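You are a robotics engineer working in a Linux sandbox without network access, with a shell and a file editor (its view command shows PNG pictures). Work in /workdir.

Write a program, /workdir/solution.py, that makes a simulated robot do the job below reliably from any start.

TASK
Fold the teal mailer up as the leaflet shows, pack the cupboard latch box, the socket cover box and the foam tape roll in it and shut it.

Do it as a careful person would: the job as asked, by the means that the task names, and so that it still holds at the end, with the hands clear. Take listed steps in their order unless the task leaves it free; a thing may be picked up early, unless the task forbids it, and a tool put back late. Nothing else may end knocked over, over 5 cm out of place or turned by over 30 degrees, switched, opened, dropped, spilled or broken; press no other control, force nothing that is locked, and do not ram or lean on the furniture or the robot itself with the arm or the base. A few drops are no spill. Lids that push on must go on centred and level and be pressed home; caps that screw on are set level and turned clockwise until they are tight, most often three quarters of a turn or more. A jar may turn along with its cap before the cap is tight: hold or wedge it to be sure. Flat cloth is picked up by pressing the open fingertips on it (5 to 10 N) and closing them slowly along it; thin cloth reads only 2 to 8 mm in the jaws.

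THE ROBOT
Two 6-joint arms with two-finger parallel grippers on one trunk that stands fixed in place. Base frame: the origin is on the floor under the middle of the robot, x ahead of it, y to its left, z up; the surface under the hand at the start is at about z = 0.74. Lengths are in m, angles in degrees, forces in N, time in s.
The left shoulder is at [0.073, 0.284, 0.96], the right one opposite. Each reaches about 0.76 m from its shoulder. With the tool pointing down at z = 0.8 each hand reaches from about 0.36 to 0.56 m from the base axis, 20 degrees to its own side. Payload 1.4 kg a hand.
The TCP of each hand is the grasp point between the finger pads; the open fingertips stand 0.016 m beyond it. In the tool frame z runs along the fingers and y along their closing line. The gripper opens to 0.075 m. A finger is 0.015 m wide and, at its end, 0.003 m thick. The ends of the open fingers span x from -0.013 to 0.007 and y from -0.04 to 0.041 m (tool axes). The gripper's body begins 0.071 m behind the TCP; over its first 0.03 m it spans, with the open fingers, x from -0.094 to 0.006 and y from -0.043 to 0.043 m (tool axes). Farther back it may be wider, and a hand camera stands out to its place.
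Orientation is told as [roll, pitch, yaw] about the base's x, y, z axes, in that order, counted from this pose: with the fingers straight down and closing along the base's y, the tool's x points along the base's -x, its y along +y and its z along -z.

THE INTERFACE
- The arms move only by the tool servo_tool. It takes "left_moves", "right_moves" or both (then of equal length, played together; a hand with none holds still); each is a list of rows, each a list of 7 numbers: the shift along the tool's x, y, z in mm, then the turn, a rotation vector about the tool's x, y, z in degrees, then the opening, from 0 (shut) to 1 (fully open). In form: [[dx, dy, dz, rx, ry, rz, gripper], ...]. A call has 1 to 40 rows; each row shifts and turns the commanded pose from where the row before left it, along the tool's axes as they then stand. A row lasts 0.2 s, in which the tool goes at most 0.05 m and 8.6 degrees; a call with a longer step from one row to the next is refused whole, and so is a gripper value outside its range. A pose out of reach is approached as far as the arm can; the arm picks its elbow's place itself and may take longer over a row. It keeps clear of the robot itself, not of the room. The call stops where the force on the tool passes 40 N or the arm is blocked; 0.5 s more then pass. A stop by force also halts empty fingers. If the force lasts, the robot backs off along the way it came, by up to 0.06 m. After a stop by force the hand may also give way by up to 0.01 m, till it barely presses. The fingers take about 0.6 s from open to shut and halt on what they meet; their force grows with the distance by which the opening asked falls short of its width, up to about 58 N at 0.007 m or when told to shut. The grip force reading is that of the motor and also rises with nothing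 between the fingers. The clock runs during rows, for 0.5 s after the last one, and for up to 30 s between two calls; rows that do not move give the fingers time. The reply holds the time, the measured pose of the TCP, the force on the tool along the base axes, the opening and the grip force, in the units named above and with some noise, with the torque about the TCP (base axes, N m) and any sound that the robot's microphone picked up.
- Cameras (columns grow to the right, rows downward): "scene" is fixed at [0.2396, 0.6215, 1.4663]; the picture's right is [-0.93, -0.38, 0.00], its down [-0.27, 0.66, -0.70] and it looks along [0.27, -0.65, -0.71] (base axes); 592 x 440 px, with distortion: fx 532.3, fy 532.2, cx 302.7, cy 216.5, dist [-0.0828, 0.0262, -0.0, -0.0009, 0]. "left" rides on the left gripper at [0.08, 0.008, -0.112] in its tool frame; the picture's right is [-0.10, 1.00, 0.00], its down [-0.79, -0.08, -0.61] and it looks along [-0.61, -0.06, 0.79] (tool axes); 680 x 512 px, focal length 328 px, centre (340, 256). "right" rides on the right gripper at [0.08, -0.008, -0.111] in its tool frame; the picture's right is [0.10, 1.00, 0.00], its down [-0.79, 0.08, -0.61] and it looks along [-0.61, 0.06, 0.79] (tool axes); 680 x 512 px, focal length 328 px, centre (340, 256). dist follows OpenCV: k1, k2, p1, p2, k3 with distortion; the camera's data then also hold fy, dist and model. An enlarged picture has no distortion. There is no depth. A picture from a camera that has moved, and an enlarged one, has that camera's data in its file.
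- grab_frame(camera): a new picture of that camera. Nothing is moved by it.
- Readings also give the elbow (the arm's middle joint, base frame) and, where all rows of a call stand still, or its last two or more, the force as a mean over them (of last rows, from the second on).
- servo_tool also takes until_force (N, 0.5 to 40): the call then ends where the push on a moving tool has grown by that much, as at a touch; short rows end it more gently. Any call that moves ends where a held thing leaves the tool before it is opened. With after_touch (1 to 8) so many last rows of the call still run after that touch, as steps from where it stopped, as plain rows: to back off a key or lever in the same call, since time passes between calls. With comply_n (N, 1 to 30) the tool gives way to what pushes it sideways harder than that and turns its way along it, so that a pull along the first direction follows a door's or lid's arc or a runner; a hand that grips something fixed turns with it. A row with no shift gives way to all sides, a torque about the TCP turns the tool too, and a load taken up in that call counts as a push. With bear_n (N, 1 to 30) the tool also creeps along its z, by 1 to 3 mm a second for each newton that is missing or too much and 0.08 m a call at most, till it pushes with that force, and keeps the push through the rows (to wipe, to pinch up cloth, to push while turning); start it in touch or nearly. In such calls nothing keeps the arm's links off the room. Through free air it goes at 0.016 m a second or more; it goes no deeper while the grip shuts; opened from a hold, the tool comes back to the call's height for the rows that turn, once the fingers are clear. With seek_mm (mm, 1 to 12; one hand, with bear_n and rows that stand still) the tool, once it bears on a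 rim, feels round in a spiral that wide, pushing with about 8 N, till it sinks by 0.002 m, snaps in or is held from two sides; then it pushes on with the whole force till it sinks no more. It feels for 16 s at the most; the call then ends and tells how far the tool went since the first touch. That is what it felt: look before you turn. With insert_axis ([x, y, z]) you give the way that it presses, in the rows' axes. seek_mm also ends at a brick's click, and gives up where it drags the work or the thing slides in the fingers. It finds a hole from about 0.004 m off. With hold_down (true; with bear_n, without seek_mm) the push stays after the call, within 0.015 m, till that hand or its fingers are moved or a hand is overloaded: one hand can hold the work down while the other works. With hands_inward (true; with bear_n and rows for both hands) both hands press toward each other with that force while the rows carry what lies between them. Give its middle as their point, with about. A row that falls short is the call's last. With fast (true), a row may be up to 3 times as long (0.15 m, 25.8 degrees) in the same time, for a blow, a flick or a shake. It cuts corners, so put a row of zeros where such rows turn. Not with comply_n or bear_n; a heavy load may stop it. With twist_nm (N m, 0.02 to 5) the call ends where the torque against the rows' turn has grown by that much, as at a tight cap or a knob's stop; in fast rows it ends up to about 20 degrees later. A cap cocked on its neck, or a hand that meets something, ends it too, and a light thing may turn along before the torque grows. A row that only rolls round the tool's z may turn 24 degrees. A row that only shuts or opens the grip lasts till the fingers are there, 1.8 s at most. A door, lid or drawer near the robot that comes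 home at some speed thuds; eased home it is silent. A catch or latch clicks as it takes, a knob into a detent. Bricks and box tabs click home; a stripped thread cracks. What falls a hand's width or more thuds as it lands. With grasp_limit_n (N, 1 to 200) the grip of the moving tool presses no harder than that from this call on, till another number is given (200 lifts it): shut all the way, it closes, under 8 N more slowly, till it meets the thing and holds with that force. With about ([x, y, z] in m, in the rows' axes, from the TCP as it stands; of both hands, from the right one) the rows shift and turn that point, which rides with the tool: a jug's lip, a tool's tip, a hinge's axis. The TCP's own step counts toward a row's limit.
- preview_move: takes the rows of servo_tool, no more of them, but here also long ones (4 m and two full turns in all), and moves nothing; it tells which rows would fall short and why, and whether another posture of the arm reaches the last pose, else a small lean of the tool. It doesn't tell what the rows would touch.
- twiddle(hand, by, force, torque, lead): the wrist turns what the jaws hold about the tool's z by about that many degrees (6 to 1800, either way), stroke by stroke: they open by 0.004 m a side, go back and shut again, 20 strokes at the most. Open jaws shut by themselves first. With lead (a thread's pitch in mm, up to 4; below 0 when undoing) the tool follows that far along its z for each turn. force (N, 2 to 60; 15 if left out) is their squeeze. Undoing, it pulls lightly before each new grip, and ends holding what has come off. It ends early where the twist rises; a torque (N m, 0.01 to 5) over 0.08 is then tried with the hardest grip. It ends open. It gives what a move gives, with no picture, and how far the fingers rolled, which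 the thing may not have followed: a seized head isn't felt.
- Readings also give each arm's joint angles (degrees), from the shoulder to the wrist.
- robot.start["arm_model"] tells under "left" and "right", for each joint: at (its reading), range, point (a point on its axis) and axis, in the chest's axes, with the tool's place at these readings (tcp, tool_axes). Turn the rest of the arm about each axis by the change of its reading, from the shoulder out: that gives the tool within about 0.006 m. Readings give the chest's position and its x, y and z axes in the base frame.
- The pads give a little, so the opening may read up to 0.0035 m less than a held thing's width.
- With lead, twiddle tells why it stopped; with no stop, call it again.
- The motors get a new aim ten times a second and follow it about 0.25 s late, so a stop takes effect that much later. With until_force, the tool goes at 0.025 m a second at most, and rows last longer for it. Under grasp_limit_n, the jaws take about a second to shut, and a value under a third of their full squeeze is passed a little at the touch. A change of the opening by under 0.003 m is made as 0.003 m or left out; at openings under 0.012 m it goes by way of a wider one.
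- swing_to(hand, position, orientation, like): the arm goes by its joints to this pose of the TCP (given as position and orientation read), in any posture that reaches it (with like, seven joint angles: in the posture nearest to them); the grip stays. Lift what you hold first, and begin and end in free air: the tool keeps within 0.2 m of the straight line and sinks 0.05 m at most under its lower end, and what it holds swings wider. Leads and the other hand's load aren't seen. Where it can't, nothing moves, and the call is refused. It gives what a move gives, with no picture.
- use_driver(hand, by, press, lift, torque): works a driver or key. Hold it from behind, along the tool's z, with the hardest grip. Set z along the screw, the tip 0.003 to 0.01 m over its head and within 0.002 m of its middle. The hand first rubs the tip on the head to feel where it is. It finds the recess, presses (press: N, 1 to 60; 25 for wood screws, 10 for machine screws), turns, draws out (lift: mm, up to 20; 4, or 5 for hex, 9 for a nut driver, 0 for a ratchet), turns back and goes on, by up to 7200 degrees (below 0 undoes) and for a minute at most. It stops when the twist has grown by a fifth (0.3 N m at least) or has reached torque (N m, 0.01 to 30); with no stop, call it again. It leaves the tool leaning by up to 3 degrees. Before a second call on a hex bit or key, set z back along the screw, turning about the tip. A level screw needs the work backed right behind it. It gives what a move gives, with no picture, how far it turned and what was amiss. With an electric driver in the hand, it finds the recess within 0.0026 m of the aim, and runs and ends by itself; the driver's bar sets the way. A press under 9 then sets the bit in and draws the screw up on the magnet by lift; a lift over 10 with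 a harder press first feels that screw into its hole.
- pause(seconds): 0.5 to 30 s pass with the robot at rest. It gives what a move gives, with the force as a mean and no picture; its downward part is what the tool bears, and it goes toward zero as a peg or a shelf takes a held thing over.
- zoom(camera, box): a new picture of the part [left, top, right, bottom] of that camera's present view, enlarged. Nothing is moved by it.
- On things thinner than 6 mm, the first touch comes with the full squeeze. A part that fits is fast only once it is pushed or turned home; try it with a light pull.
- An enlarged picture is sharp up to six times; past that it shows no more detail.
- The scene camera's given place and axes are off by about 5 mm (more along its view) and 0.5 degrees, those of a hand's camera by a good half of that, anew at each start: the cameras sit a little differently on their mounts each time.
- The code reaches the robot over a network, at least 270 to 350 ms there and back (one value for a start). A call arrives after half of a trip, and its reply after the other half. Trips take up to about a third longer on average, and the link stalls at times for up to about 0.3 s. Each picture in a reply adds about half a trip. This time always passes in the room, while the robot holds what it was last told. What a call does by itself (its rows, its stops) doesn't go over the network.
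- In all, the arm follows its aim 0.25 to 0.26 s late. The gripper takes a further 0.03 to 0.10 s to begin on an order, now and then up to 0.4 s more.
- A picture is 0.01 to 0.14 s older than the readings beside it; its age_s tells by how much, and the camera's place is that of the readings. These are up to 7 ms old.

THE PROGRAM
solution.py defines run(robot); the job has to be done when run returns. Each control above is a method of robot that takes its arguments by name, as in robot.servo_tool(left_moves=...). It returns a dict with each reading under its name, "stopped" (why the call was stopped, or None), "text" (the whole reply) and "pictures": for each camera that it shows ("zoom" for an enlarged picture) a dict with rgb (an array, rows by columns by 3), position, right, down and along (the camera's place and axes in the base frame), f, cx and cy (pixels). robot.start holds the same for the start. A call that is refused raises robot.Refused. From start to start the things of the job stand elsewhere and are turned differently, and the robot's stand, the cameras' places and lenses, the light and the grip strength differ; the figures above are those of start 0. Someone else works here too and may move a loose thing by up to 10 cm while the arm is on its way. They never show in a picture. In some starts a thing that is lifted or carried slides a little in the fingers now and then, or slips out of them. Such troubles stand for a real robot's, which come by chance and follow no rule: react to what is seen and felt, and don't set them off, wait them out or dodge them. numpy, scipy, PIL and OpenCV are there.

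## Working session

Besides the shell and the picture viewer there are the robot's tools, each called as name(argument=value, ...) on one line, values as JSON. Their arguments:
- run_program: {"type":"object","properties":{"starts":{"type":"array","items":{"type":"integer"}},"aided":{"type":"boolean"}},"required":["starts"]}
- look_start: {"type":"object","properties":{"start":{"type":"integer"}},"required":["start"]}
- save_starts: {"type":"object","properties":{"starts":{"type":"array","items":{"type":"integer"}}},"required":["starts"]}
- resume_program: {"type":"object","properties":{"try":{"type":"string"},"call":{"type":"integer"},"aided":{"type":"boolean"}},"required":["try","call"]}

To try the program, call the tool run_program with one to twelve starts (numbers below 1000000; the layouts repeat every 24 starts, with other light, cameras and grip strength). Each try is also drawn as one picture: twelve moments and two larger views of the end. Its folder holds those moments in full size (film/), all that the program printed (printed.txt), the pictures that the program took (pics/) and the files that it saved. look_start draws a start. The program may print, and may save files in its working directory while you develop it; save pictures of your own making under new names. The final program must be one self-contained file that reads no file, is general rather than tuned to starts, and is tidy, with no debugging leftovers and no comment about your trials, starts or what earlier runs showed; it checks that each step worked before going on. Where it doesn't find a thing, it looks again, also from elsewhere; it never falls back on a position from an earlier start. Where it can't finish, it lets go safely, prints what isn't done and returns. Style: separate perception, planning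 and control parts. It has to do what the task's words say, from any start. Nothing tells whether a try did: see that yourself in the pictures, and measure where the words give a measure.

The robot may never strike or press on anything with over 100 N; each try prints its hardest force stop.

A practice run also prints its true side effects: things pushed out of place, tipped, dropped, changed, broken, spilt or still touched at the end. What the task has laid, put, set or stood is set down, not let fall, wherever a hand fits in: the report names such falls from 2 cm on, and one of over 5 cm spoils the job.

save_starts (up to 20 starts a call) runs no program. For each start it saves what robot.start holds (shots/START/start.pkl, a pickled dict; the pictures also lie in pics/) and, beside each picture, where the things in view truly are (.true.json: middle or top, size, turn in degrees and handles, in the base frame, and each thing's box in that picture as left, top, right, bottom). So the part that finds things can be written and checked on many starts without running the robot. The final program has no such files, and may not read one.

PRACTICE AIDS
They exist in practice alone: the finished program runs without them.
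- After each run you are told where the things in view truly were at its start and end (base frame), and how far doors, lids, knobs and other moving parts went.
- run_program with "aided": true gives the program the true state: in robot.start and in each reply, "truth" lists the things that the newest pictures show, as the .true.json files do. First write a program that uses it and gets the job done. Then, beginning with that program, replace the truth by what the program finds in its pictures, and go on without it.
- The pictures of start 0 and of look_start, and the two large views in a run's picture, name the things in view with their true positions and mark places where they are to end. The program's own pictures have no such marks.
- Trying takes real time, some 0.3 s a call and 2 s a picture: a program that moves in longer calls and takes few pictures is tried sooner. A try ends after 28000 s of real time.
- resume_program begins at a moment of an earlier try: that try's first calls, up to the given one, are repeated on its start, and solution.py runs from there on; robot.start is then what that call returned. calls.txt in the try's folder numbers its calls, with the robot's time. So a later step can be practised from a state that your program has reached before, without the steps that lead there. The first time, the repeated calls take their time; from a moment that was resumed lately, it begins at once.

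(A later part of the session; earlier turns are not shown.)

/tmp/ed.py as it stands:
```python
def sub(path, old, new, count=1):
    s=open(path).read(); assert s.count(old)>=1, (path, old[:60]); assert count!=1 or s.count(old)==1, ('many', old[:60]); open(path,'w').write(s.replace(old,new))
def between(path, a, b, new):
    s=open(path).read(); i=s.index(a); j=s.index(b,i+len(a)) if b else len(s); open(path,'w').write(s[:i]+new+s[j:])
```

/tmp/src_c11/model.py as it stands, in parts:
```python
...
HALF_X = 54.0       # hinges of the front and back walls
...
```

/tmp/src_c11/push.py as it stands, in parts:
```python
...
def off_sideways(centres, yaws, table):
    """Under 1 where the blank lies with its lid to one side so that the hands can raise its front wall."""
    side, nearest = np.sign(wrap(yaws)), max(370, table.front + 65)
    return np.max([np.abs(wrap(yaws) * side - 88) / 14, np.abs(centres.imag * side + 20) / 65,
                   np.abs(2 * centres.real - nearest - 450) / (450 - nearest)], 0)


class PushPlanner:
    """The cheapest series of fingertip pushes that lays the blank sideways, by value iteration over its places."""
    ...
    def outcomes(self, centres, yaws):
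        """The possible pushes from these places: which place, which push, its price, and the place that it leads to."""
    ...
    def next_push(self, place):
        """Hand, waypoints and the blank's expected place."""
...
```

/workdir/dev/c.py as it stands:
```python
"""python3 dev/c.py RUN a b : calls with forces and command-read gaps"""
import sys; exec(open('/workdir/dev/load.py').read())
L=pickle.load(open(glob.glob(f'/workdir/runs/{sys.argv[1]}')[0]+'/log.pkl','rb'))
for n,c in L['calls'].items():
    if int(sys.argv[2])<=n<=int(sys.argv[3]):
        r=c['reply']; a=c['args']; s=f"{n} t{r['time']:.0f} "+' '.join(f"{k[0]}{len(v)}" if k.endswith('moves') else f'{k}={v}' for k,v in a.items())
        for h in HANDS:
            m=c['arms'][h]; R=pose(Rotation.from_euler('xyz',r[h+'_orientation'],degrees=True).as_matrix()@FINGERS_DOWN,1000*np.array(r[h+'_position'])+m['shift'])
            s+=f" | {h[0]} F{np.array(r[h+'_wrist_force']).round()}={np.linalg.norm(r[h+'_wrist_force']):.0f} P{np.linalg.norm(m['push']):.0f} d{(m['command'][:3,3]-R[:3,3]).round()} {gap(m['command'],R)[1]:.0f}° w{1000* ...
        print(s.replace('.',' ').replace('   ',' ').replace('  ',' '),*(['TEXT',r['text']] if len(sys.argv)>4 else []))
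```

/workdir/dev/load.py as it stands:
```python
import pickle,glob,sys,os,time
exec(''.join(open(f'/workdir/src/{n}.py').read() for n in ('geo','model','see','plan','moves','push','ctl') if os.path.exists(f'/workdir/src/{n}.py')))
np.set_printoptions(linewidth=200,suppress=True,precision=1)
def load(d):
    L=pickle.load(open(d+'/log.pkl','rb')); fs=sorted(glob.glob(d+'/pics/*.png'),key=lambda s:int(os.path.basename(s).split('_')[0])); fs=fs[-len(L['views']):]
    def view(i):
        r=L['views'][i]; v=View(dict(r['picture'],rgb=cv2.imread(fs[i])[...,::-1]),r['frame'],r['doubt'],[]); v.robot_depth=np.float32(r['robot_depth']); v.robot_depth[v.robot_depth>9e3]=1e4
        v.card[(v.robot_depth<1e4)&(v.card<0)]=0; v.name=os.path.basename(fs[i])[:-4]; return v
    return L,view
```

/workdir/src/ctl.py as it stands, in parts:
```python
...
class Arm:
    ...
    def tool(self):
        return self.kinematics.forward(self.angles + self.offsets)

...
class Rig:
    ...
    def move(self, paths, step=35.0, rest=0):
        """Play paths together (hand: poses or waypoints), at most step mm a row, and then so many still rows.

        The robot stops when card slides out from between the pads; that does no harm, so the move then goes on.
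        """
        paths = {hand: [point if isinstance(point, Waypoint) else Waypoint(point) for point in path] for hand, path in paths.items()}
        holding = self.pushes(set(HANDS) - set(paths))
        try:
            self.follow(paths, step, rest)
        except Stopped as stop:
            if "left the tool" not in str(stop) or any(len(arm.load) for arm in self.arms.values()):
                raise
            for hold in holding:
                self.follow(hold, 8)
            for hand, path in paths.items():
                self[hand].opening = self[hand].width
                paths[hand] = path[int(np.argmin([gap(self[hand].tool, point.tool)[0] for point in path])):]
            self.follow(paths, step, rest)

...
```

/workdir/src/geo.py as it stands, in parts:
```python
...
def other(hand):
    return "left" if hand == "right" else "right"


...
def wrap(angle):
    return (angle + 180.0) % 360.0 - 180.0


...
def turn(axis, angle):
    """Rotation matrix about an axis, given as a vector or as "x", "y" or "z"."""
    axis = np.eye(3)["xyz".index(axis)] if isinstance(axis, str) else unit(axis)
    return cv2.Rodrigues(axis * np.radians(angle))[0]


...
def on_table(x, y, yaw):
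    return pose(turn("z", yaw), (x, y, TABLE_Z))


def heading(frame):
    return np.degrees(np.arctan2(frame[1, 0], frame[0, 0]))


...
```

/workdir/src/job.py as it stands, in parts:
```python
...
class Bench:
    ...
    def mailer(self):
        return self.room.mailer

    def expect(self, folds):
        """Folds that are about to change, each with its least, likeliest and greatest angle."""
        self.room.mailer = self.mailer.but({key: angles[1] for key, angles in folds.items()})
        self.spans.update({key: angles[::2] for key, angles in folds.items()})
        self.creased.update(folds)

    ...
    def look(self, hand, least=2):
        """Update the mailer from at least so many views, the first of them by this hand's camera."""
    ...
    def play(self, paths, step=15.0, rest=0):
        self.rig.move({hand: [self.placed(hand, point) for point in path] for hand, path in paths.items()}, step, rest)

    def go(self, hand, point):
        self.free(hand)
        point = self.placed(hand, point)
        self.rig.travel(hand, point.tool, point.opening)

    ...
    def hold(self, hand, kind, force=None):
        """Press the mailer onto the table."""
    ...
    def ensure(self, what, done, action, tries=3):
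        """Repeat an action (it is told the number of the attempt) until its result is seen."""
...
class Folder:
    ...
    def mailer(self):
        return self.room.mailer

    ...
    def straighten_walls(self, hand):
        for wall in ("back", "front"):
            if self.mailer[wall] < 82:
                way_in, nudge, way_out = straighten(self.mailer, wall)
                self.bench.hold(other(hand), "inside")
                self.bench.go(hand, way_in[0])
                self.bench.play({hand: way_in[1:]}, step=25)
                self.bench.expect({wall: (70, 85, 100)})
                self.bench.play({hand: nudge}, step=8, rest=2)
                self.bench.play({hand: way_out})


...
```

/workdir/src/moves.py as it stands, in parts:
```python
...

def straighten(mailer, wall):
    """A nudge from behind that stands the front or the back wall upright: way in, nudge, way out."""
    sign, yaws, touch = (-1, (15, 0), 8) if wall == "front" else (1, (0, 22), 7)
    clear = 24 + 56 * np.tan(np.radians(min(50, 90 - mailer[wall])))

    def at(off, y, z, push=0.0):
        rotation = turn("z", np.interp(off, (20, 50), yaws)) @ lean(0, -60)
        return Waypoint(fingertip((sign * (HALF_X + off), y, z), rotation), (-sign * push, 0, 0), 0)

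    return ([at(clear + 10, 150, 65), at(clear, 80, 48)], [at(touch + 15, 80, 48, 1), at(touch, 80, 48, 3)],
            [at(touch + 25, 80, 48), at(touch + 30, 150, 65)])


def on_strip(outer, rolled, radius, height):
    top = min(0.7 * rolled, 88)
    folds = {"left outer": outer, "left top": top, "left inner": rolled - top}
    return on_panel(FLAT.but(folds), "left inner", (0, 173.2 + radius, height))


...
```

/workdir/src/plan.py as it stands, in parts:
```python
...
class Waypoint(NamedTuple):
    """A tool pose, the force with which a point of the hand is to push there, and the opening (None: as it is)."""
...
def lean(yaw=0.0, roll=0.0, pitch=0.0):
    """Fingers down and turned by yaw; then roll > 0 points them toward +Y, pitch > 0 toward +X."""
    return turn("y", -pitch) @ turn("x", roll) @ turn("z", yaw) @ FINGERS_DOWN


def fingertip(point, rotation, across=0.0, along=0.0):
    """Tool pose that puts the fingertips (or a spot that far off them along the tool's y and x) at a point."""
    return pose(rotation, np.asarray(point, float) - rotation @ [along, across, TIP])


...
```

```bash
cd /workdir; for a in "3 473" "15 464" "15 566" "18 534" "0 614" "11 408" "14 599"; do set -- $a; echo "--- s$1"; grep -B5 -A3 "TROUBLE $2" runs/068_start$1/log.txt | cut -c1-170; python3 dev/c.py 068_start$1 $(($2-5)) $2; done
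```

```text
--- s3
745   lag 453 l at [ -0. 201.  64.] short by [-0. 11. -1.]
749 look#35 n457 l2 0.5s [408.   4.  -1.] LO=-1 LI=4 ERR LI=19 LT=-16
756   anchor 460 l False [7.  0.5] -> [5.  0.5] False
757   lag 462 l at [105.  80.  48.] short by [-2. -9.  0.]
774   ~ 473 stopped in row 1 (right hand): the force on the tool passed its limit at 40 N (the readings are from after the stop); the commanded pose is now the measured o
774 TROUBLE 473 stopped in row 1 (right hand): the force on the tool passed its limit at 40 N
777   ~ 475 stopped in row 10 (right hand): the arm was blocked; the commanded pose is now the measured one
777 TROUBLE 475 stopped in row 10 (right hand): the arm was blocked
787   anchor 483 l True [1.6 0.9] -> [1.6 0.4] False
468 t764 r2 | l F[-1 -0 -1 ]=1 P0 d[2 1 5 ] 1° w0 | r F[-2 -1 21 ]=21 P20 d[-79 -56 -61 ] 20° w0
470 t767 l8 | l F[1 0 1 ]=2 P0 d[2 1 3 ] 1° w45 | r F[-2 -2 21 ]=21 P20 d[-78 -56 -61 ] 20° w0
472 t772 l19 | l F[ 2 1 -2 ]=3 P0 d[ 0 -1 3 ] 0° w12 | r F[-0 -1 21 ]=21 P20 d[-78 -56 -61 ] 20° w0
473 t774 l1 grasp_limit_n=25 | l F[-1 1 1 ]=2 P0 d[-0 -8 8 ] 2° w2 | r F[2 2 0 ]=3 P20 d[-90 -63 -71 ] 23° w0
--- s15
742 CK 9 424
742 == 9 roll the left side wall
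766 look#34 n443 l1 0.2s [407.   4.  -1.] back=62 front=86
801 look#35 n460 l5 3.2s [409.   4.  -1.] LO=-1 LI=7 ERR LI=14 LT=-11
808   ~ 464 stopped in row 3 (right hand): the force on the tool passed its limit at 40 N (the readings are from after the stop); the commanded pose is now the measured o
808 TROUBLE 464 stopped in row 3 (right hand): the force on the tool passed its limit at 40 N
817   anchor 471 l True [2.8 0.8] -> [1.9 0.4] False
820   lag 473 r at [-47. -51. 104.] short by [ 8.  7. 11.]
824   anchor 476 r True [2.5 3.7] -> [1.  0.6] False
459 t801 l30 | l F[ 5 -2 -2 ]=6 P0 d[-0 -0 0 ] 1° w0 | r F[ 1 0 24 ]=24 P26 d[-100 -71 -66 ] 25° w0
462 t806 l13 | l F[-9 0 4 ]=10 P0 d[ 2 1 -2 ] 1° w0 | r F[ 1 1 25 ]=25 P26 d[-100 -71 -66 ] 25° w0
464 t808 l3 | l F[ 2 -1 -2 ]=3 P0 d[ -4 -18 -3 ] 1° w0 | r F[1 0 3 ]=4 P26 d[-112 -79 -77 ] 29° w0
--- s15
934   peek v122 n556 w=14.4/14 P=0 tip=[27. 86. 23.] LO=89.7 LT=67.6 LI=107.1 LFE=89.5 LBE=89.8 front=85.4 back=64.4
938   peek v123 n560 w=18.4/18 P=0 tip=[28. 84. 24.] LO=89.5 LT=65.2 LI=105.6 LFE=89.4 LBE=89.4 front=85.4 back=64.5
943   lag 564 l at [27. 92. 47.] short by [ 6.  0. 19.]
943   peek v124 n564 w=9.0/6 P=0 tip=[21. 92. 28.] LO=90.3 LT=61.2 LI=118.5 LFE=89.9 LBE=89.9 front=85.2 back=64.7
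945   ~ 566 stopped in row 1 (right hand): the force on the tool passed its limit at 40 N (the readings are from after the stop); the commanded pose is now the measured o
945 TROUBLE 566 stopped in row 1 (right hand): the force on the tool passed its limit at 40 N
952   peek v125 n571 w=12.2/12 P=0 tip=[25. 90. 23.] LO=90.2 LT=59.5 LI=117.4 LFE=89.7 LBE=89.8 front=85.2 back=64.8
957   lag 575 l at [27. 89. 15.] short by [11. -3.  4.]
957   peek v126 n575 w=12.2/12 P=26 tip=[16. 92. 12.] LO=90.0 LT=62.9 LI=114.3 LFE=89.6 LBE=89.8 front=85.2 back=64.9
562 t940 l1 grasp_limit_n=8 | l F[-2 2 0 ]=3 P0 d[-1 -2 -0 ] 1° w9 | r F[-0 -0 21 ]=21 P20 d[-77 -54 -60 ] 20° w0
564 t943 l10 | l F[ 4 -4 -10 ]=12 P0 d[ 5 -0 19 ] 2° w9 | r F[-1 -1 22 ]=22 P20 d[-75 -56 -61 ] 20° w0
566 t945 l1 grasp_limit_n=200 | l F[-0 0 2 ]=2 P0 d[ 5 2 18 ] 1° w12 | r F[ 1 1 -1 ]=1 P20 d[-84 -62 -68 ] 22° w0
--- s18
875   peek v115 n524 w=14.4/14 P=0 tip=[26. 87. 24.] LO=90.1 LT=61.6 LI=113.0 LFE=89.6 LBE=90.1 front=85.0 back=64.7
879   peek v116 n528 w=18.4/18 P=0 tip=[27. 84. 25.] LO=89.7 LT=59.0 LI=111.6 LFE=89.5 LBE=89.3 front=85.0 back=64.7
885   lag 532 l at [27. 92. 47.] short by [ 5. -0. 19.]
885   peek v117 n532 w=8.6/6 P=0 tip=[22. 92. 29.] LO=90.3 LT=59.9 LI=119.7 LFE=89.9 LBE=90.0 front=85.0 back=64.8
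886   ~ 534 stopped in row 1 (right hand): the force on the tool passed its limit at 40 N (the readings are from after the stop); the commanded pose is now the measured o
886 TROUBLE 534 stopped in row 1 (right hand): the force on the tool passed its limit at 40 N
893   peek v118 n539 w=12.0/12 P=0 tip=[24. 91. 23.] LO=90.2 LT=58.3 LI=118.6 LFE=89.8 LBE=89.9 front=85.0 back=64.8
898   lag 543 l at [27. 89. 15.] short by [10. -5.  3.]
898   peek v119 n543 w=12.0/12 P=26 tip=[17. 94. 13.] LO=90.0 LT=62.1 LI=115.0 LFE=89.6 LBE=89.8 front=85.0 back=65.0
530 t881 l1 grasp_limit_n=8 | l F[1 0 1 ]=2 P0 d[-0 -2 -1 ] 1° w9 | r F[-2 -1 22 ]=22 P20 d[-76 -54 -62 ] 20° w0
532 t885 l10 | l F[ 5 -4 -11 ]=13 P0 d[ 5 0 19 ] 2° w9 | r F[-2 -1 23 ]=23 P20 d[-75 -55 -63 ] 20° w0
534 t886 l1 grasp_limit_n=200 | l F[-1 -0 -1 ]=1 P0 d[ 5 1 19 ] 2° w12 | r F[-1 -1 2 ]=3 P20 d[-84 -61 -72 ] 22° w0
--- s0
879   peek v132 n604 w=14.3/14 P=0 tip=[27. 91. 22.] LO=89.7 LT=67.5 LI=107.3 LFE=89.5 LBE=89.7 front=85.2 back=64.5
882   peek v133 n608 w=18.4/18 P=0 tip=[27. 88. 23.] LO=89.5 LT=65.0 LI=105.9 LFE=89.4 LBE=89.4 front=85.2 back=64.5
887   lag 612 l at [27. 92. 47.] short by [ 4. -2. 20.]
887   peek v134 n612 w=9.1/6 P=0 tip=[23. 94. 27.] LO=90.3 LT=60.8 LI=118.9 LFE=89.9 LBE=89.9 front=85.0 back=64.7
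888   ~ 614 stopped in row 1 (right hand): the force on the tool passed its limit at 40 N (the readings are from after the stop); the commanded pose is now the measured o
888 TROUBLE 614 stopped in row 1 (right hand): the force on the tool passed its limit at 40 N
895   peek v135 n619 w=12.3/12 P=0 tip=[26. 92. 22.] LO=90.2 LT=58.7 LI=118.2 LFE=89.8 LBE=90.0 front=85.0 back=64.7
899   lag 623 l at [27. 89. 15.] short by [ 8. -8.  2.]
899   peek v136 n623 w=12.3/12 P=26 tip=[19. 97. 13.] LO=90.0 LT=62.9 LI=114.2 LFE=89.5 LBE=89.8 front=85.0 back=64.9
610 t884 l1 grasp_limit_n=8 | l F[-0 1 -0 ]=1 P0 d[ 0 -5 1 ] 1° w9 | r F[-2 -0 21 ]=21 P20 d[-77 -54 -58 ] 20° w0
612 t887 l10 | l F[ 6 -5 -12 ]=14 P0 d[ 4 -2 20 ] 2° w9 | r F[-2 -1 22 ]=23 P20 d[-76 -55 -59 ] 20° w0
614 t888 l1 grasp_limit_n=200 | l F[-0 1 0 ]=1 P0 d[ 4 -1 19 ] 2° w12 | r F[-1 -1 2 ]=3 P20 d[-82 -61 -64 ] 21° w0
--- s11
649 look#27 n400 l2 0.1s [410.   1.   0.] 
652 CK 8 401
652 == 8 fold the four ears in
656 look#28 n404 l1 0.1s [412.   2.   0.] 
664   ~ 408 stopped in row 15 (left hand): the arm was blocked (hand on something outside); the commanded pose is now the measured one
664 TROUBLE 408 stopped in row 15 (left hand): the arm was blocked (hand on something outside)
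666   lag 410 l at [-47.  51. 104.] short by [ 6. -6. 10.]
670   anchor 413 l True [3.3 3.7] -> [1.1 0.7] False
670 look#29 n416 l3 0.2s [410.   0.   0.] 
403 t656 l15 | l F[ 7 -6 -2 ]=9 P0 d[2 2 1 ] 1° w0 | r F[ 0 0 -0 ]=0 P0 d[ 1 -1 0 ] 0° w0
406 t659 l6 | l F[-4 3 2 ]=5 P0 d[-0 -0 -1 ] 0° w0 | r F[ 1 1 -0 ]=1 P0 d[ 1 -1 0 ] 0° w0
408 t664 l15 | l F[ 1 -0 2 ]=2 P26 d[-117 78 -78 ] 29° w0 | r F[-1 -0 0 ]=1 P0 d[ 1 -1 0 ] 0° w0
--- s14
947   lag 587 l at [27. 89. 15.] short by [ 3. -4. -8.]
947   peek v134 n587 w=12.4/12 P=0 tip=[23. 93. 23.] LO=90.2 LT=60.6 LI=116.2 LFE=89.8 LBE=90.1 front=85.3 back=65.4
951   peek v135 n591 w=8.6/3 P=0 tip=[24. 94. 23.] LO=90.3 LT=61.1 LI=118.6 LFE=89.9 LBE=89.9 front=85.3 back=65.5
955   peek v136 n595 w=8.4/3 P=18 tip=[23. 97. 21.] LO=90.3 LT=60.9 LI=118.8 LFE=89.9 LBE=90.0 front=85.3 back=65.5
959   ~ 599 stopped in row 6 (left hand): the force on the tool passed its limit at 43 N (the readings are from after the stop); the commanded pose is now the measured on
959 TROUBLE 599 stopped in row 6 (left hand): the force on the tool passed its limit at 43 N
964   lag 604 l at [-20.  91.  82.] short by [ 8. -6. 12.]
969   anchor 607 l True [4.7 3.1] -> [1.1 0.4] False
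971   lag 609 r at [-47. -51. 104.] short by [7. 5. 8.]
595 t955 l8 | l F[-4 2 27 ]=27 P18 d[-54 32 -56 ] 14° w8 | r F[-2 -1 21 ]=21 P20 d[-74 -55 -62 ] 19° w0
597 t957 l1 grasp_limit_n=200 | l F[-8 4 27 ]=28 P18 d[-53 33 -54 ] 14° w12 | r F[-1 -1 20 ]=20 P20 d[-74 -55 -62 ] 19° w0
599 t959 l6 | l F[ 0 -1 0 ]=1 P28 d[-94 54 -82 ] 24° w12 | r F[0 0 0 ]=0 P20 d[-85 -61 -73 ] 23° w0
```

```bash
cd /workdir; sed -n '/== 3/,/== 4/p' runs/068_start8/log.txt | cut -c1-150; sed -n 333,560p src/job.py; cat src/push.py
```

```text
221 == 3 lay the blank sideways
231 look#0 n162 l3 0.1s [336. -77. -23.] 
242 look#1 n168 r2 0.1s [345. -42. -24.] 
251 look#2 n174 r2 0.1s [348. -32. -24.] 
267 look#3 n183 l3 0.2s [344. -49. -24.] 
283 look#4 n191 r2 0.1s [346. -37. -24.] 
292 look#5 n197 r2 0.1s [346. -31. -24.] 
308 look#6 n206 l3 0.2s [343. -48. -24.] 
324 look#7 n214 r2 0.1s [345. -36. -25.] 
333 look#8 n220 r2 0.1s [348. -26. -24.] 
348 look#9 n228 l2 0.1s [343. -32. -25.] 
357 look#10 n235 l3 0.2s [342. -46. -24.] 
373 look#11 n243 r2 0.1s [344. -40. -24.] 
382 look#12 n249 r2 0.1s [347. -34. -25.] 
398 look#13 n257 l2 0.1s [341. -41. -25.]  ERR y=4
413 look#14 n265 r2 0.1s [346. -37. -24.] 
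429 look#15 n273 l2 0.2s [342. -44. -24.]  ERR y=5
444 look#16 n281 r2 0.1s [348. -38. -22.] 
460 look#17 n289 l2 0.1s [345. -43. -23.] 
475 look#18 n297 r2 0.1s [349. -35. -23.] 
491 look#19 n305 l2 0.1s [343. -46. -23.]  ERR y=4
507 look#20 n313 r2 0.1s [348. -39. -23.] 
522 look#21 n322 l3 0.2s [345. -49. -23.] 
538 look#22 n330 r2 0.1s [349. -39. -23.] 
554 look#23 n338 l2 0.1s [345. -46. -24.] 
569 look#24 n346 r2 0.1s [349. -42. -23.] 
578 look#25 n352 r2 0.1s [350. -36. -23.] 
594 look#26 n358 r2 0.1s [396. -52. -32.] 
606   ~ 362 stopped in row 23 (right hand): the force on the tool passed its limit at 40 N (the readings are from after the stop); the commanded pose 
606 TROUBLE 362 stopped in row 23 (right hand): the force on the tool passed its limit at 40 N
615   anchor 369 r True [3.1 0.3] -> [0.9 0.2] False
615 look#27 n372 l3 0.2s [382.   0. -50.] 
627 look#28 n378 r2 0.1s [411. -15. -52.] 
643 look#29 n384 r2 0.1s [407.  13. -63.] 
655 look#30 n390 r2 0.1s [397.  40. -69.] 
655 TROUBLE 390 could not turn the blank
664 look#31 n399 l3 0.1s [394.  44. -68.] 
664 look#32 n402 l3 0.2s [394.  44. -68.] 
681 look#33 n408 r2 0.1s [393.  60. -73.] 
692   anchor 413 l True [2.1 0.6] -> [1.7 0.5] False
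699 look#34 n417 l2 0.1s [409.  -1. -78.] 
702 CK 4 418
702 == 4 raise the front wall
                    self.survey.search(item)
                    return False
                near = np.all(np.less(gap(self.rig[hand].aim, backed(item.place @ grasp, height)), tolerance))
                return near and can_grasp(self.rig[hand], item.place @ grasp)

            if abs(item.place[1, 3]) < 250:
                self.bench.clear(other(hand))
            self.rig.travel(hand, backed(item.place @ grasp, 70), OPEN)
            if still_there(70, (18, 10)):
                self.rig.move({hand: [backed(item.place @ grasp, 24)]}, step=15)
                if still_there(24, (10, 8)):
                    return hand, grasp
                self.withdraw(hand)
        raise Trouble(f"the {item.name} cannot be located")

    def withdraw(self, hand):
        """Draw a hand that is low over the table back along its fingers."""
        tool = self.rig[hand].aim
        if tool[2, 3] < TABLE_Z + 65:
            self.rig.move({hand: [backed(tool, TABLE_Z + 90 - tool[2, 3])]}, step=20)

    def pick(self, item, hand, grasp):
        tool = self.taken_at = item.place @ grasp
        self.rig.move({hand: [tool]}, step=8)
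        if not item.size[1] - 12 < self.rig.grip(hand, 0, 14 if item.round else 25) < item.size[1] + 6:
            raise Trouble(f"the {item.name} is not in the fingers")
        self.rig[hand].load = apply(inverse(grasp), item.hull)
        self.rig.move({hand: [shifted(tool, (0, 0, 40))]}, step=15)
        self.check_grip(item, hand)

    def check_grip(self, item, hand):
        if self.rig[hand].width < item.size[1] - 12:
            raise Trouble(f"the {item.name} has slipped out of the fingers")

    def release(self, hand, opening):
        self.rig.grip(hand, opening)
        self.rig[hand].load = np.zeros((0, 3))

    def set_down(self, hand, tool):
        self.rig.move({hand: [shifted(tool, (0, 0, 10)), tool, Waypoint(tool, (0, 0, -2))]}, step=12)
        self.release(hand, OPEN)
        self.rig.move({hand: [tool, backed(tool, 70)]}, step=25)

    def park(self, item):
        hand, grasp = self.hover(item, loose=True)
        place = parking_place(self.rig[hand], item, grasp, self.others(item), self.room)
        self.pick(item, hand, grasp)
        self.rig.travel(hand, shifted(place @ grasp, (0, 0, 40)))
        self.check_grip(item, hand)
        item.place = place
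        self.set_down(hand, place @ grasp)
        if not self.sight(item, hand, 90):
            raise Trouble(f"the {item.name} is not where it was set down")

    def empty_hands(self, item):
        """After a mishap: a thing that is still held goes back to where it was taken."""
        for hand in HANDS:
            arm = self.rig[hand]
            if len(arm.load) and arm.width > item.size[1] - 12:
                self.rig.travel(hand, shifted(self.taken_at, (0, 0, 40)))
                self.set_down(hand, self.taken_at)
            elif len(arm.load) or arm.tool[2, 3] < TABLE_Z + 65:
                self.release(hand, max(arm.width, item.size[1] + 8))
                self.withdraw(hand)

    def set_aside(self, item):
        for _ in range(4):
            if np.abs(apply(item.place, item.hull)[:, 1]).min() > 420 and self.grasp_for(item, loose=False) is not None:
                return
            try:
                return self.park(item)
            except Trouble:
                self.empty_hands(item)
                self.survey.search(item)
        raise Trouble(f"could not set the {item.name} aside")

    def clear_table(self):
        """The outermost thing goes first, until the blank has room to be turned and folded."""
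        for item in sorted(self.items, key=lambda item: -abs(item.place[1, 3])):
            self.set_aside(item)

    def put_in(self, item, level):
        bench = self.bench
        if self.grasp_for(item, loose=False) is None:
            self.park(item)
        hand, grasp = self.hover(item, loose=False)
        self.pick(item, hand, grasp)
        way_in, lowering = packing_path(level)
        bench.clear(other(hand))
        bench.go(hand, way_in[0])
        self.check_grip(item, hand)
        bench.look(hand)
        bench.play({hand: way_in[1:]}, step=20)
        self.check_grip(item, hand)
        bench.play({hand: lowering}, step=10, rest=1)
        self.release(hand, item.size[1] + 8)
        bench.play({hand: [lowering[1]] + way_in[:0:-1]}, step=15)

    def is_inside(self, item, level):
        """Whether a look into the tray shows the thing there."""
        hand, before = self.hand_for(item), item.place
        self.bench.clear(other(hand))
        self.bench.go(hand, OVER_TRAY)
        item.place = self.room.mailer.place @ pose(turn("z", 90), (0, 0, level))
        inside = self.sight(item, hand, 70) and np.all(np.abs(apply(inverse(self.room.mailer.place), item.place[:3, 3])[:2]) < (40, 70))
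        if not inside:
            item.place = before
        return inside

    def pack(self):
        """The things are stacked in the middle, where the wings and the flap will not meet them."""
        self.bench.clear()
        for item in self.items[len(self.packed):]:
            level = CARD + sum(thing.size[2] for thing in self.packed)
            for _ in range(4):
                try:
                    self.bench.centre()
                    self.put_in(item, level)
                except Trouble:
                    self.empty_hands(item)
                    self.bench.recover()
                if self.is_inside(item, level):
                    break
                self.survey.search(item)
            else:
                raise Trouble(f"could not pack the {item.name}")
            self.packed.append(item)


class Folder:
    """The leaflet's steps up to the open tray."""

    def __init__(self, bench):
        self.bench, self.rig, self.room = bench, bench.rig, bench.room
        self.overfolded = set()

    @property
    def mailer(self):
        return self.room.mailer

    @property
    def lid_hand(self):
        """The hand on the lid's side while the mailer lies sideways."""
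        return "left" if wrap(self.mailer["yaw"]) > 0 else "right"

    def lay_sideways(self, items):
        """With the lid to one side, each hand has room behind one of the long walls."""
        bench, planner = self.bench, PushPlanner(self.rig.arms, self.room.table, items)

        def push(_):
            hand, path, expected = planner.next_push(self.mailer.place)
            bench.clear(other(hand))
            self.rig.travel(hand, path[0].tool, 0)
            self.rig.move({hand: path[1:]}, step=13)
            self.room.mailer = self.mailer.at(expected)
            bench.look(hand)

        bench.clear()
        bench.look("left", least=3)
        bench.ensure("turn the blank", lambda: off_sideways(self.mailer["x"] + 1j * self.mailer["y"], self.mailer["yaw"], self.room.table) < 1,
                     push, tries=30)

    def edge_height(self, name, point):
        return on_panel(self.mailer, name, (*point, 0))[0][2]

    def raise_front(self):
        bench, holder = self.bench, self.lid_hand
        hand = other(holder)

        def advance(attempt):
            bench.hold(holder, "from the lid's side")
            if self.mailer["front"] < 4:
                way_in, lift, way_out = lift_front(-30 - 8 * (attempt % 3))
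                bench.approach(hand, way_in[0])
                bench.play({hand: way_in}, step=20)
                bench.expect({"front": (0, 9, 35)})
                bench.play({hand: lift, holder: [stay(0, 0, -24)] * 3 + [stay(-9, 0, -24)]}, step=6)
                bench.play({hand: way_out, holder: [stay(0, 0, -18)]}, step=12)
            else:
                hook, (fold, way_out) = hook_front(), fold_front()
                bench.go(hand, hook[0])
                bench.expect({"front": (0, 77, 100)})
                bench.play({hand: hook}, step=10)
                bench.play({hand: fold}, step=12)
                self.rig.wait(6)
                bench.play({hand: way_out}, step=18)
            bench.look(hand)

        bench.ensure("raise the front wall", lambda: self.mailer["front"] > 58, advance, tries=8)

    def work_place(self, y, yaw):
        """As far out as the hands like it, if the table's edge and the leaflet allow."""
        table, reaches = self.room.table, np.arange(WORK_X, 369, -5)
        free = [x for x in reaches if table.leaflet_distance(np.array([x, y, TABLE_Z])) > STRIP_END + 25]
        return on_table(max(table.front + 68, free[0] if free else reaches[-1]), y, yaw)

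    def raise_back(self):
        bench, hand = self.bench, self.lid_hand
        bench.carry(self.work_place(-30 * SIDES[hand], 93 * SIDES[hand]), 30, 7)

        def advance(attempt):
            bench.hold(other(hand), "from the front")
            if self.edge_height("flap", (LID_END, 0)) < 11:
                way_in, lift, way_out = lift_lid(-10 + 12 * (attempt % 3))
                bench.approach(hand, way_in[0])
                bench.play({hand: way_in}, step=20)
                bench.expect({"back": (0, 4, 25), "lid": (0, 2, 25)})
                bench.play({hand: lift}, step=8, rest=3)
                bench.play({hand: way_out}, step=18)
            else:
                if self.mailer["back"] < 30:
                    swing, way_out = swing_lid()
                    bench.go(hand, swing[0])
                    bench.expect({"back": (0, 45, 90), "lid": (-5, 9, 70), "flap": (-5, 0, 25)})
                    bench.play({hand: swing}, step=16, rest=10)
                    bench.play({hand: way_out}, step=20)
                fold, way_out = fold_back()
                bench.go(hand, fold[0])
                bench.expect({"back": (0, 58, 90)})
                bench.play({hand: fold}, step=12)
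                self.rig.wait(6)
                bench.play({hand: way_out}, step=14)
            bench.look(hand)

        bench.ensure("raise the back wall", lambda: self.mailer["back"] > 48, advance, tries=8)

    def set_wall(self, wall, hand, yaw):
        """Bend a wall far enough over that it springs back to nearly upright."""


# ======================================================================= planning: pushing the flat blank
# Points of the table's plane are complex numbers here.

FRICTION_CENTRE, FRICTION_RADIUS = 57.0, 150.0
RUN_UP = 22.0
FROM_BLANK = cv2.distanceTransform(np.uint8(CHART < 0), cv2.DIST_L2, 3)
RIM = OUTLINE.points[OUTLINE.hinge == 0][::5] @ (1, 1j)


def spin(vectors, angle):
    return vectors * np.exp(1j * np.radians(angle))


def spatial(points, height=TABLE_Z):
    return np.stack(np.broadcast_arrays(np.real(points), np.imag(points), height), -1)


def push_menu():
    """Pushes on the blank's edges: point, inward normal, and the pole and angle of the turn that follows."""
    spots = [(-126.5 + 1j * y, 1) for y in (30, 80)] + [(LID_END + 1j * y, -1) for y in (5, 42)]
    spots += [(x + 1j * y, -1j) for x, y in ((-90, 141), (85, 141), (2, 244), (188, 146), (260, 77.5))]
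    spots += [(sign * x + 1j * y, -sign) for sign in (1, -1) for x, y in ((51, 185), (49, 224))]
    spots += [(np.conj(point), np.conj(normal)) for point, normal in spots]
    menu = []
    for point, normal in spots:
        for force in spin(normal, np.array([-18, 0, 18])):
            rate = (np.conj(point - FRICTION_CENTRE) * force).imag / FRICTION_RADIUS ** 2 + 1e-7
            pole = FRICTION_CENTRE + 1j * force / rate
            menu += [(point, normal, pole, np.degrees(np.sign(rate) * length / abs(point - pole)))
                     for length in (25, 50, 85, 130, 185) if length < 100 or abs(rate) > 0.003]
    point, normal, pole, angle = np.array(menu).T
    return point, normal, pole, angle.real


PUSH_POINT, PUSH_NORMAL, PUSH_POLE, PUSH_ANGLE = push_menu()


def off_sideways(centres, yaws, table):
    """Under 1 where the blank lies with its lid to one side so that the hands can raise its front wall."""
    side, nearest = np.sign(wrap(yaws)), max(370, table.front + 65)
    return np.max([np.abs(wrap(yaws) * side - 88) / 14, np.abs(centres.imag * side + 20) / 65,
                   np.abs(2 * centres.real - nearest - 450) / (450 - nearest)], 0)


class PushPlanner:
    """The cheapest series of fingertip pushes that lays the blank sideways, by value iteration over its places."""

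    ORIGIN, STEP, SHAPE = np.array([250, -260, -180]), np.array([20, 20, 7.5]), (17, 27, 48)

    def __init__(self, arms, table, items):
        self.arms, self.table, self.items = arms, table, items
        x, y, yaws = (self.ORIGIN + self.STEP * np.indices(self.SHAPE).reshape(3, -1).T).T
        centres = x + 1j * y
        self.open_ground = (self.table.margin(plan_points(0)) > 15) & (plan_points(0)[..., 0] > STAND_FRONT + 68)
        for item in items:
            self.open_ground &= np.any(np.abs(apply(inverse(item.place), plan_points(0))) > item.size / 2 + 38, -1)
        self.risks = self.risk(centres, yaws, np.vstack([apply(item.place, item.hull) for item in items])[:, :2] @ (1, 1j))
        starts, ends, prices = [], [], []
        for first in range(0, len(yaws), 1000):
            rows, _, price, centre, yaw = self.outcomes(centres[first:first + 1000], yaws[first:first + 1000])
            starts.append(rows + first)
            ends.append(self.cell(centre, yaw))
            prices.append(price)
        starts, ends, prices = map(np.concatenate, (starts, ends, prices))
        movable, firsts = np.unique(starts, return_index=True)
        arrived = (off_sideways(centres, yaws, table) < 1) & (self.risks < 1)
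        self.values = np.where(arrived, 0, 30.0)
        for _ in range(16):
            values = np.full(len(yaws), 30.0)
            values[movable] = np.minimum(30, np.minimum.reduceat(prices + self.values[ends], firsts))
            self.values = gaussian_filter(np.where(arrived, 0, values).reshape(self.SHAPE), (0.45, 0.45, 0.7),
                                          mode=("nearest", "nearest", "wrap")).ravel()

    def risk(self, centres, yaws, obstacles):
        """The price, in pushes, of lying near the things, the leaflet or the table's edge."""
        local = spin(obstacles - centres[:, None], -yaws[:, None])
        things = chart_at(FROM_BLANK, local.real, local.imag).min(1)
        leaflet = self.table.leaflet_distance(spatial(centres[:, None] + spin(RIM, yaws[:, None]))).min(1)
        weight = (centres + spin(FRICTION_CENTRE, yaws)).real
        return (np.maximum(0, 40 - things) ** 2 / 200 + np.maximum(0, 40 - leaflet) ** 2 / 120
                + np.maximum(0, max(self.table.front + 65, 300) - weight) ** 2 / 150 + np.maximum(0, 310 - centres.real) ** 2 / 800)

    def coordinates(self, centres, yaws):
        return (np.stack([centres.real, centres.imag, wrap(yaws)], -1) - self.ORIGIN) / self.STEP

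    def cell(self, centres, yaws):
        indices = np.round(self.coordinates(centres, yaws)).astype(int).T
        return np.ravel_multi_index(indices, self.SHAPE, mode=("clip", "clip", "wrap"))

    def within_reach(self, hand, fingers, ways):
        """A fingertip that slides straight away from its shoulder digs into the table."""
        out = fingers - self.arms[hand].kinematics.points[0, :2] @ (1, 1j)
        return ((np.abs(np.abs(out) - 360) < 120) & ((ways * np.conj(out)).real < 0.8 * np.abs(out) * np.abs(ways))
                & self.open_ground[plan_cells(spatial(fingers))] & (fingers.imag * SIDES[hand] > -130))

    def outcomes(self, centres, yaws):
        """The possible pushes from these places: which place, which push, its price, and the place that it leads to."""
        run_ups = centres[:, None] + spin(PUSH_POINT - RUN_UP * PUSH_NORMAL, yaws[:, None])
        near = [self.within_reach(hand, run_ups, spin(PUSH_NORMAL, yaws[:, None])) for hand in HANDS]
        rows, pushes = np.nonzero(near[0] | near[1])
        point, pole, angle = PUSH_POINT[pushes], PUSH_POLE[pushes], PUSH_ANGLE[pushes]
        poles = centres[rows] + spin(pole, yaws[rows])
        usable, price = [reach[rows, pushes] for reach in near], 1 + np.abs(angle) / 80
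        for share in (1 / 3, 2 / 3, 1):
            yaw = yaws[rows] + share * angle
            centre, lever = poles - spin(pole, yaw), spin(point - pole, yaw)
            usable = [so_far & self.within_reach(hand, poles + lever, 1j * angle * lever) for hand, so_far in zip(HANDS, usable)]
            price = price + self.risks[self.cell(centre, yaw)] / 2
        price += np.maximum(0, np.maximum(np.abs(centre.imag) - 240, np.abs(centre.real - 410) - 150)) / 4
        keep = usable[0] | usable[1]
        return rows[keep], pushes[keep], price[keep], centre[keep], yaw[keep]

    def path(self, hand, place, push):
        """Waypoints in the base frame for one push, from over its run-up to over its end; None if out of reach."""
        point, normal = PUSH_POINT[push], PUSH_NORMAL[push]
        stages = [place @ about(spatial(PUSH_POLE[push], 0), "z", angle) for angle in np.linspace(0, PUSH_ANGLE[push], 7)]
        spots = [(stages[0], RUN_UP, height) for height in (50, 8, 0)] + [(stage, 4, 0) for stage in stages]
        spots += [(stages[-1], 12, 0), (stages[-1], 12, 50)]
        for slant in (0, 45, -45, 90, -90):
            rotation = lean(np.degrees(np.angle(normal)) + 180 + slant)
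            tools = [stage @ fingertip(spatial(point - off * normal, height), rotation) for stage, off, height in spots]
            swept = np.vstack([part for tool in tools for part in hand_parts(tool, 0)])
            if swept[:, 0].min() < STAND_FRONT + 8 or any(item.distance(swept) < 18 for item in self.items):
                continue
            postures = [posture_for(self.arms[hand], tools[index], 5) for index in (0, 2, 6, 9, 11)]
            if all(angles is not None for angles in postures) and np.ptp([angles[5] for angles in postures]) < 150:
                return [Waypoint(tool, (0, 0, -3 * (height == 0)), 0) for tool, (_, _, height) in zip(tools, spots)]
        return None

    def next_push(self, place):
        """Hand, waypoints and the blank's expected place."""
        centre, yaw = place[:2, 3] @ (1, 1j), heading(place)
        _, pushes, price, centres, yaws = self.outcomes(np.array([centre]), np.array([yaw]))
        values = np.pad(self.values.reshape(self.SHAPE), ((0, 0), (0, 0), (0, 1)), mode="wrap")
        for choice in np.argsort(price + map_coordinates(values, self.coordinates(centres, yaws).T, order=1, mode="nearest")):
            way = spin(PUSH_NORMAL[pushes[choice]], yaw)
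            finger = centre + spin(PUSH_POINT[pushes[choice]], yaw) - RUN_UP * way
            for hand in sorted(HANDS, key=lambda hand: -SIDES[hand] * finger.imag):
                path = self.within_reach(hand, finger, way) and self.path(hand, place, pushes[choice])
                if path:
                    return hand, path, on_table(centres[choice].real, centres[choice].imag, yaws[choice])
        raise Trouble("no edge of the blank is within reach")
```

```bash
cd /workdir; cat /tmp/ed.py; python3 - <<'EOF'
exec(open('/tmp/ed.py').read())
between('src/moves.py','def straighten(mailer, wall):','def on_strip(','''def straighten(mailer, wall):
    """A nudge from behind, under the lid's wing, that stands the front or the back wall upright: way in, nudge, way out."""
    sign, yaw, tilt, height = (-1, 15, 60, 48) if wall == "front" else (1, 10, 74, 41)
    clear = 24 + (56 if wall == "front" else 80) * np.tan(np.radians(min(38, 90 - mailer[wall])))

    def at(off, y, lift=0.0, push=0.0):
        rotation = turn("z", np.interp(off, (20, 50), (yaw, yaw if wall == "back" else 0))) @ lean(0, -tilt)
        return Waypoint(fingertip((sign * (HALF_X + off), y, height + lift), rotation), (-sign * push * 48 / height, 0, 0), 0)

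    return [at(clear + 5, 150, 15), at(clear, 80)], [at(22, 80, push=1), at(7.5, 80, push=3)], [at(32, 80), at(37, 150, 15)]


''')
sub('src/job.py','''        for wall in ("back", "front"):
            if self.mailer[wall] < 82:
                way_in, nudge, way_out = straighten(self.mailer, wall)
                self.bench.hold(other(hand), "inside")
                self.bench.go(hand, way_in[0])
                self.bench.play({hand: way_in[1:]}, step=25)
                self.bench.expect({wall: (70, 85, 100)})
                self.bench.play({hand: nudge}, step=8, rest=2)
                self.bench.play({hand: way_out})
''','''        """The ears of a wall that leans outward stand too high for the side wall's top to close over them."""
        bench = self.bench
        for wall in ("back", "front"):
            def nudge(_):
                bench.centre()
                bench.hold(other(hand), "inside", 22)
                way_in, push, way_out = straighten(self.mailer, wall)
                bench.go(hand, way_in[0])
                bench.play({hand: way_in[1:]}, step=25)
                bench.expect({wall: (50, 84, 100)})
                bench.play({hand: push}, step=8, rest=2)
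                bench.play({hand: way_out})
                bench.look(hand)

            bench.ensure(f"stand the {wall} wall upright", lambda: self.mailer[wall] > 80, nudge)
''')
sub('src/ctl.py','''        The robot stops when card slides out from between the pads; that does no harm, so the move then goes on.
''','''        The robot stops when card slides out from between the pads or jolts the hand that holds it down;
        that does no harm, so the move then goes on.
''')
sub('src/ctl.py','''            if "left the tool" not in str(stop) or any(len(arm.load) for arm in self.arms.values()):
                raise
''','''            harmless = ["left the tool"] + [f"({hand} hand)" for hold in holding for hand in hold]
            if not any(words in str(stop) for words in harmless) or any(len(arm.load) for arm in self.arms.values()):
                raise
''')
sub('src/push.py','''        self.arms, self.table, self.items = arms, table, items
''','''        self.arms, self.table, self.items, self.visited = arms, table, items, []
''')
sub('src/push.py','''        """Hand, waypoints and the blank's expected place."""
        centre, yaw = place[:2, 3] @ (1, 1j), heading(place)
        _, pushes, price, centres, yaws = self.outcomes(np.array([centre]), np.array([yaw]))
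''','''        """Hand, waypoints and the blank's expected place; a push costs more the oftener the blank has been near there."""
        centre, yaw = place[:2, 3] @ (1, 1j), heading(place)
        _, pushes, price, centres, yaws = self.outcomes(np.array([centre]), np.array([yaw]))
        price += 0.8 * sum(np.exp(-np.abs((centres - spot) / 35) ** 2 - (wrap(yaws - angle) / 8) ** 2) for spot, angle in self.visited)
        self.visited.append((centre, yaw))
''')
EOF
grep -n "straighten" src/*.py; python3 dev/reach2.py | grep str
for r in runs/067_start* runs/068_start*; do echo -n "$(basename $r):$(sed -n '/== 3/,/== 4/p' $r/log.txt | grep -c 'look#') "; done; echo; grep -h -A3 "== 9" runs/067_start*/log.txt >/dev/null; for r in runs/068_start*; do sed -n '/== 8/,/== 9/p' $r/log.txt | grep -oE 'front=[-0-9]+' | tr '\n' ' '; echo -n '| '; done
```

```text
def sub(path, old, new, count=1):
    s=open(path).read(); assert s.count(old)>=1, (path, old[:60]); assert count!=1 or s.count(old)==1, ('many', old[:60]); open(path,'w').write(s.replace(old,new))
def between(path, a, b, new):
    s=open(path).read(); i=s.index(a); j=s.index(b,i+len(a)) if b else len(s); open(path,'w').write(s[:i]+new+s[j:])
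src/job.py:612:    def straighten_walls(self, hand):
src/job.py:619:                way_in, push, way_out = straighten(self.mailer, wall)
src/job.py:718:            self.folder.straighten_walls(self.hand)
src/moves.py:147:def straighten(mailer, wall):
str front    375:..XX. 385:..XX. 395:..... 405:..... 415:..... 425:.....
str back     375:..... 385:..... 395:..... 405:..... 415:..... 425:....X
straddle     375:..... 385:..... 395:..... 405:..... 415:..... 425:.....
astride wall 375:..... 385:..... 395:..... 405:..... 415:..... 425:.....
astride      375:..... 385:..... 395:..... 405:..... 415:..... 425:.....
067_start0:5 067_start1:6 067_start10:5 067_start12:24 067_start14:0 067_start17:9 067_start2:6 067_start20:6 067_start22:4 067_start4:11 067_start6:7 067_start9:6 068_start0:5 068_start11:9 068_start13:9 068_start14:14 068_start15:8 068_start18:7 068_start3:8 068_start5:9 068_start7:5 068_start8:35 
front=76 front=72 | front=72 front=69 | front=74 front=71 | front=76 front=69 | front=75 front=72 | front=77 front=73 | front=75 front=72 | front=75 front=72 | front=74 front=74 | front=74 front=69 | 
```

```bash
cd /workdir; python3 - <<'EOF'
exec(open('/tmp/ed.py').read())
between('src/job.py','''        for wall in ("back", "front"):
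            def nudge(_):''','class SideWall','''        for wall, least in product(("back", "front"), (81, 78, 75)):
            if self.mailer[wall] < least:
                bench.hold(other(hand), "inside", 22)
                way_in, nudge, way_out = straighten(self.mailer, wall)
                bench.go(hand, way_in[0])
                bench.play({hand: way_in[1:]}, step=25)
                bench.expect({wall: (50, 84, 100)})
                bench.play({hand: nudge}, step=8, rest=2)
                bench.play({hand: way_out})
                bench.look(hand)


''')
EOF
sed -n '/== 3/,/== 4/p' runs/067_start12/log.txt | cut -c1-100;sed -n '/== 3/,/== 4/p' runs/068_start14/log.txt | cut -c1-100
cat > dev/pushsim.py <<'EOF'
import sys,io; exec(open('/workdir/dev/load.py').read()); exec(open('/workdir/src/job.py').read())
class Ld(pickle.Unpickler):
    def persistent_load(s,k): return None if k=='ROBOT' else globals().get(k) or type(k,(),{})
rng=np.random.default_rng(0)
for d in sys.argv[1:]:
    job=Ld(io.BytesIO(pickle.load(open(f'/workdir/runs/{d}/ck_3.pkl','rb'))['job'])).load(); room=job.rig.room
    pl=PushPlanner(job.rig.arms,room.table,job.handler.items); out=[]
    for memory in (0,1):
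      for rep in range(3):
        pl.visited=[]; place=room.mailer.place
        for n in range(31):
            if off_sideways(place[0,3]+1j*place[1,3],heading(place),room.table)<1: break
            if not memory: pl.visited=[]
            hand,path,exp=pl.next_push(place); L=sum(np.linalg.norm(a.tool[:3,3]-b.tool[:3,3]) for a,b in zip(path[3:9],path[4:10]))
            s=max(0,1-rng.uniform(9,17)/L); p=between(place,exp,s); place=on_table(*(p[:2,3]+rng.normal(0,.07*L*s,2)),heading(p)+rng.normal(0,.025*L*s))
        out.append(n)
    print(d,out,flush=True)
EOF
time python3 dev/pushsim.py 068_start8 067_start12 068_start14 067_start4 068_start11 068_start13
```

```text
174 == 3 lay the blank sideways
181 look#0 n136 l3 0.1s [ 429. -122.   10.] 
192 look#1 n142 r2 0.1s [432. -93.   4.] 
208 look#2 n150 l2 0.1s [453. -86.  -5.] 
223   ~ 156 stopped in row 16 (right hand): the force on the tool passed its limit at 40 N (the read
223 TROUBLE 156 a move was stopped: stopped in row 16 (right hand): the force on the tool passed its
232   anchor 163 r True [3.7 0.4] -> [2.7 0.4] False
232 look#3 n166 l3 0.1s [461. -64. -10.] 
239   anchor 169 l True [3.9 0.4] -> [2.5 0.2] False
244 look#4 n173 l2 0.1s [463. -72. -11.] 
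255 look#5 n179 l2 0.1s [ 469. -127.    1.] 
271 look#6 n187 r2 0.1s [518. -12. -24.] 
282 look#7 n193 r2 0.1s [552.  57. -39.] 
294 look#8 n199 r2 0.1s [526. 126. -69.] 
312 look#9 n207 l2 0.1s [ 550.  201. -101.] 
332 look#10 n214 l2 0.1s [538. 166. -92.] 
351 look#11 n221 l2 0.1s [ 551.  196. -105.] 
372 look#12 n228 l2 0.1s [536. 161. -95.] 
381 look#13 n234 l2 0.1s [524. 113. -87.] 
397 look#14 n242 r2 0.1s [528. 188. -98.] 
413 look#15 n250 l2 0.1s [504. 111. -83.] 
429 look#16 n258 r2 0.1s [510. 161. -92.] 
439 look#17 n264 r2 0.1s [512. 205. -98.] 
455 look#18 n272 l2 0.1s [489. 127. -82.] 
471 look#19 n280 r2 0.1s [494. 181. -93.] 
487 look#20 n288 l2 0.1s [476. 115. -90.] 
496 look#21 n294 l2 0.1s [463.  48. -86.] 
507 look#22 n300 l2 0.1s [453. -17. -82.] 
522 look#23 n308 r2 0.1s [443.  41. -87.] 
525 CK 4 309
525 == 4 raise the front wall
173 == 3 lay the blank sideways
180 look#0 n153 l3 0.1s [ 275. -155.  -16.] 
192 look#1 n159 r2 0.2s [ 317. -162.  -33.] 
210 look#2 n165 r2 0.2s [ 326. -138.  -19.] 
232 look#3 n172 r2 0.1s [ 337. -137.  -24.] 
253 look#4 n179 r2 0.1s [353. -66. -25.] 
271 look#5 n186 r2 0.1s [393. -72. -35.]  ERR y=4
288 look#6 n193 r2 0.1s [397. -63. -34.] 
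298 look#7 n199 r2 0.1s [389. -48. -41.] 
312 look#8 n205 r2 0.1s [402. -51. -41.] 
326 look#9 n211 r2 0.1s [391.   4. -63.] 
340 look#10 n217 r2 0.1s [407. -15. -64.] 
358 look#11 n224 r2 0.2s [396.  20. -71.] 
373 look#12 n232 l2 0.1s [397.  27. -72.] 
386 look#13 n240 r2 0.1s [393.  46. -76.] 
389 CK 4 241
389 == 4 raise the front wall
068_start8 [9, 10, 10, 10, 5, 7]
067_start12 [11, 10, 8, 11, 13, 13]
068_start14 [7, 7, 7, 7, 8, 8]
067_start4 [2, 5, 4, 6, 4, 3]
068_start11 [10, 7, 7, 8, 7, 9]
068_start13 [6, 6, 5, 5, 4, 7]
real	0m29.361s
user	0m26.195s
sys	0m0.883s
```

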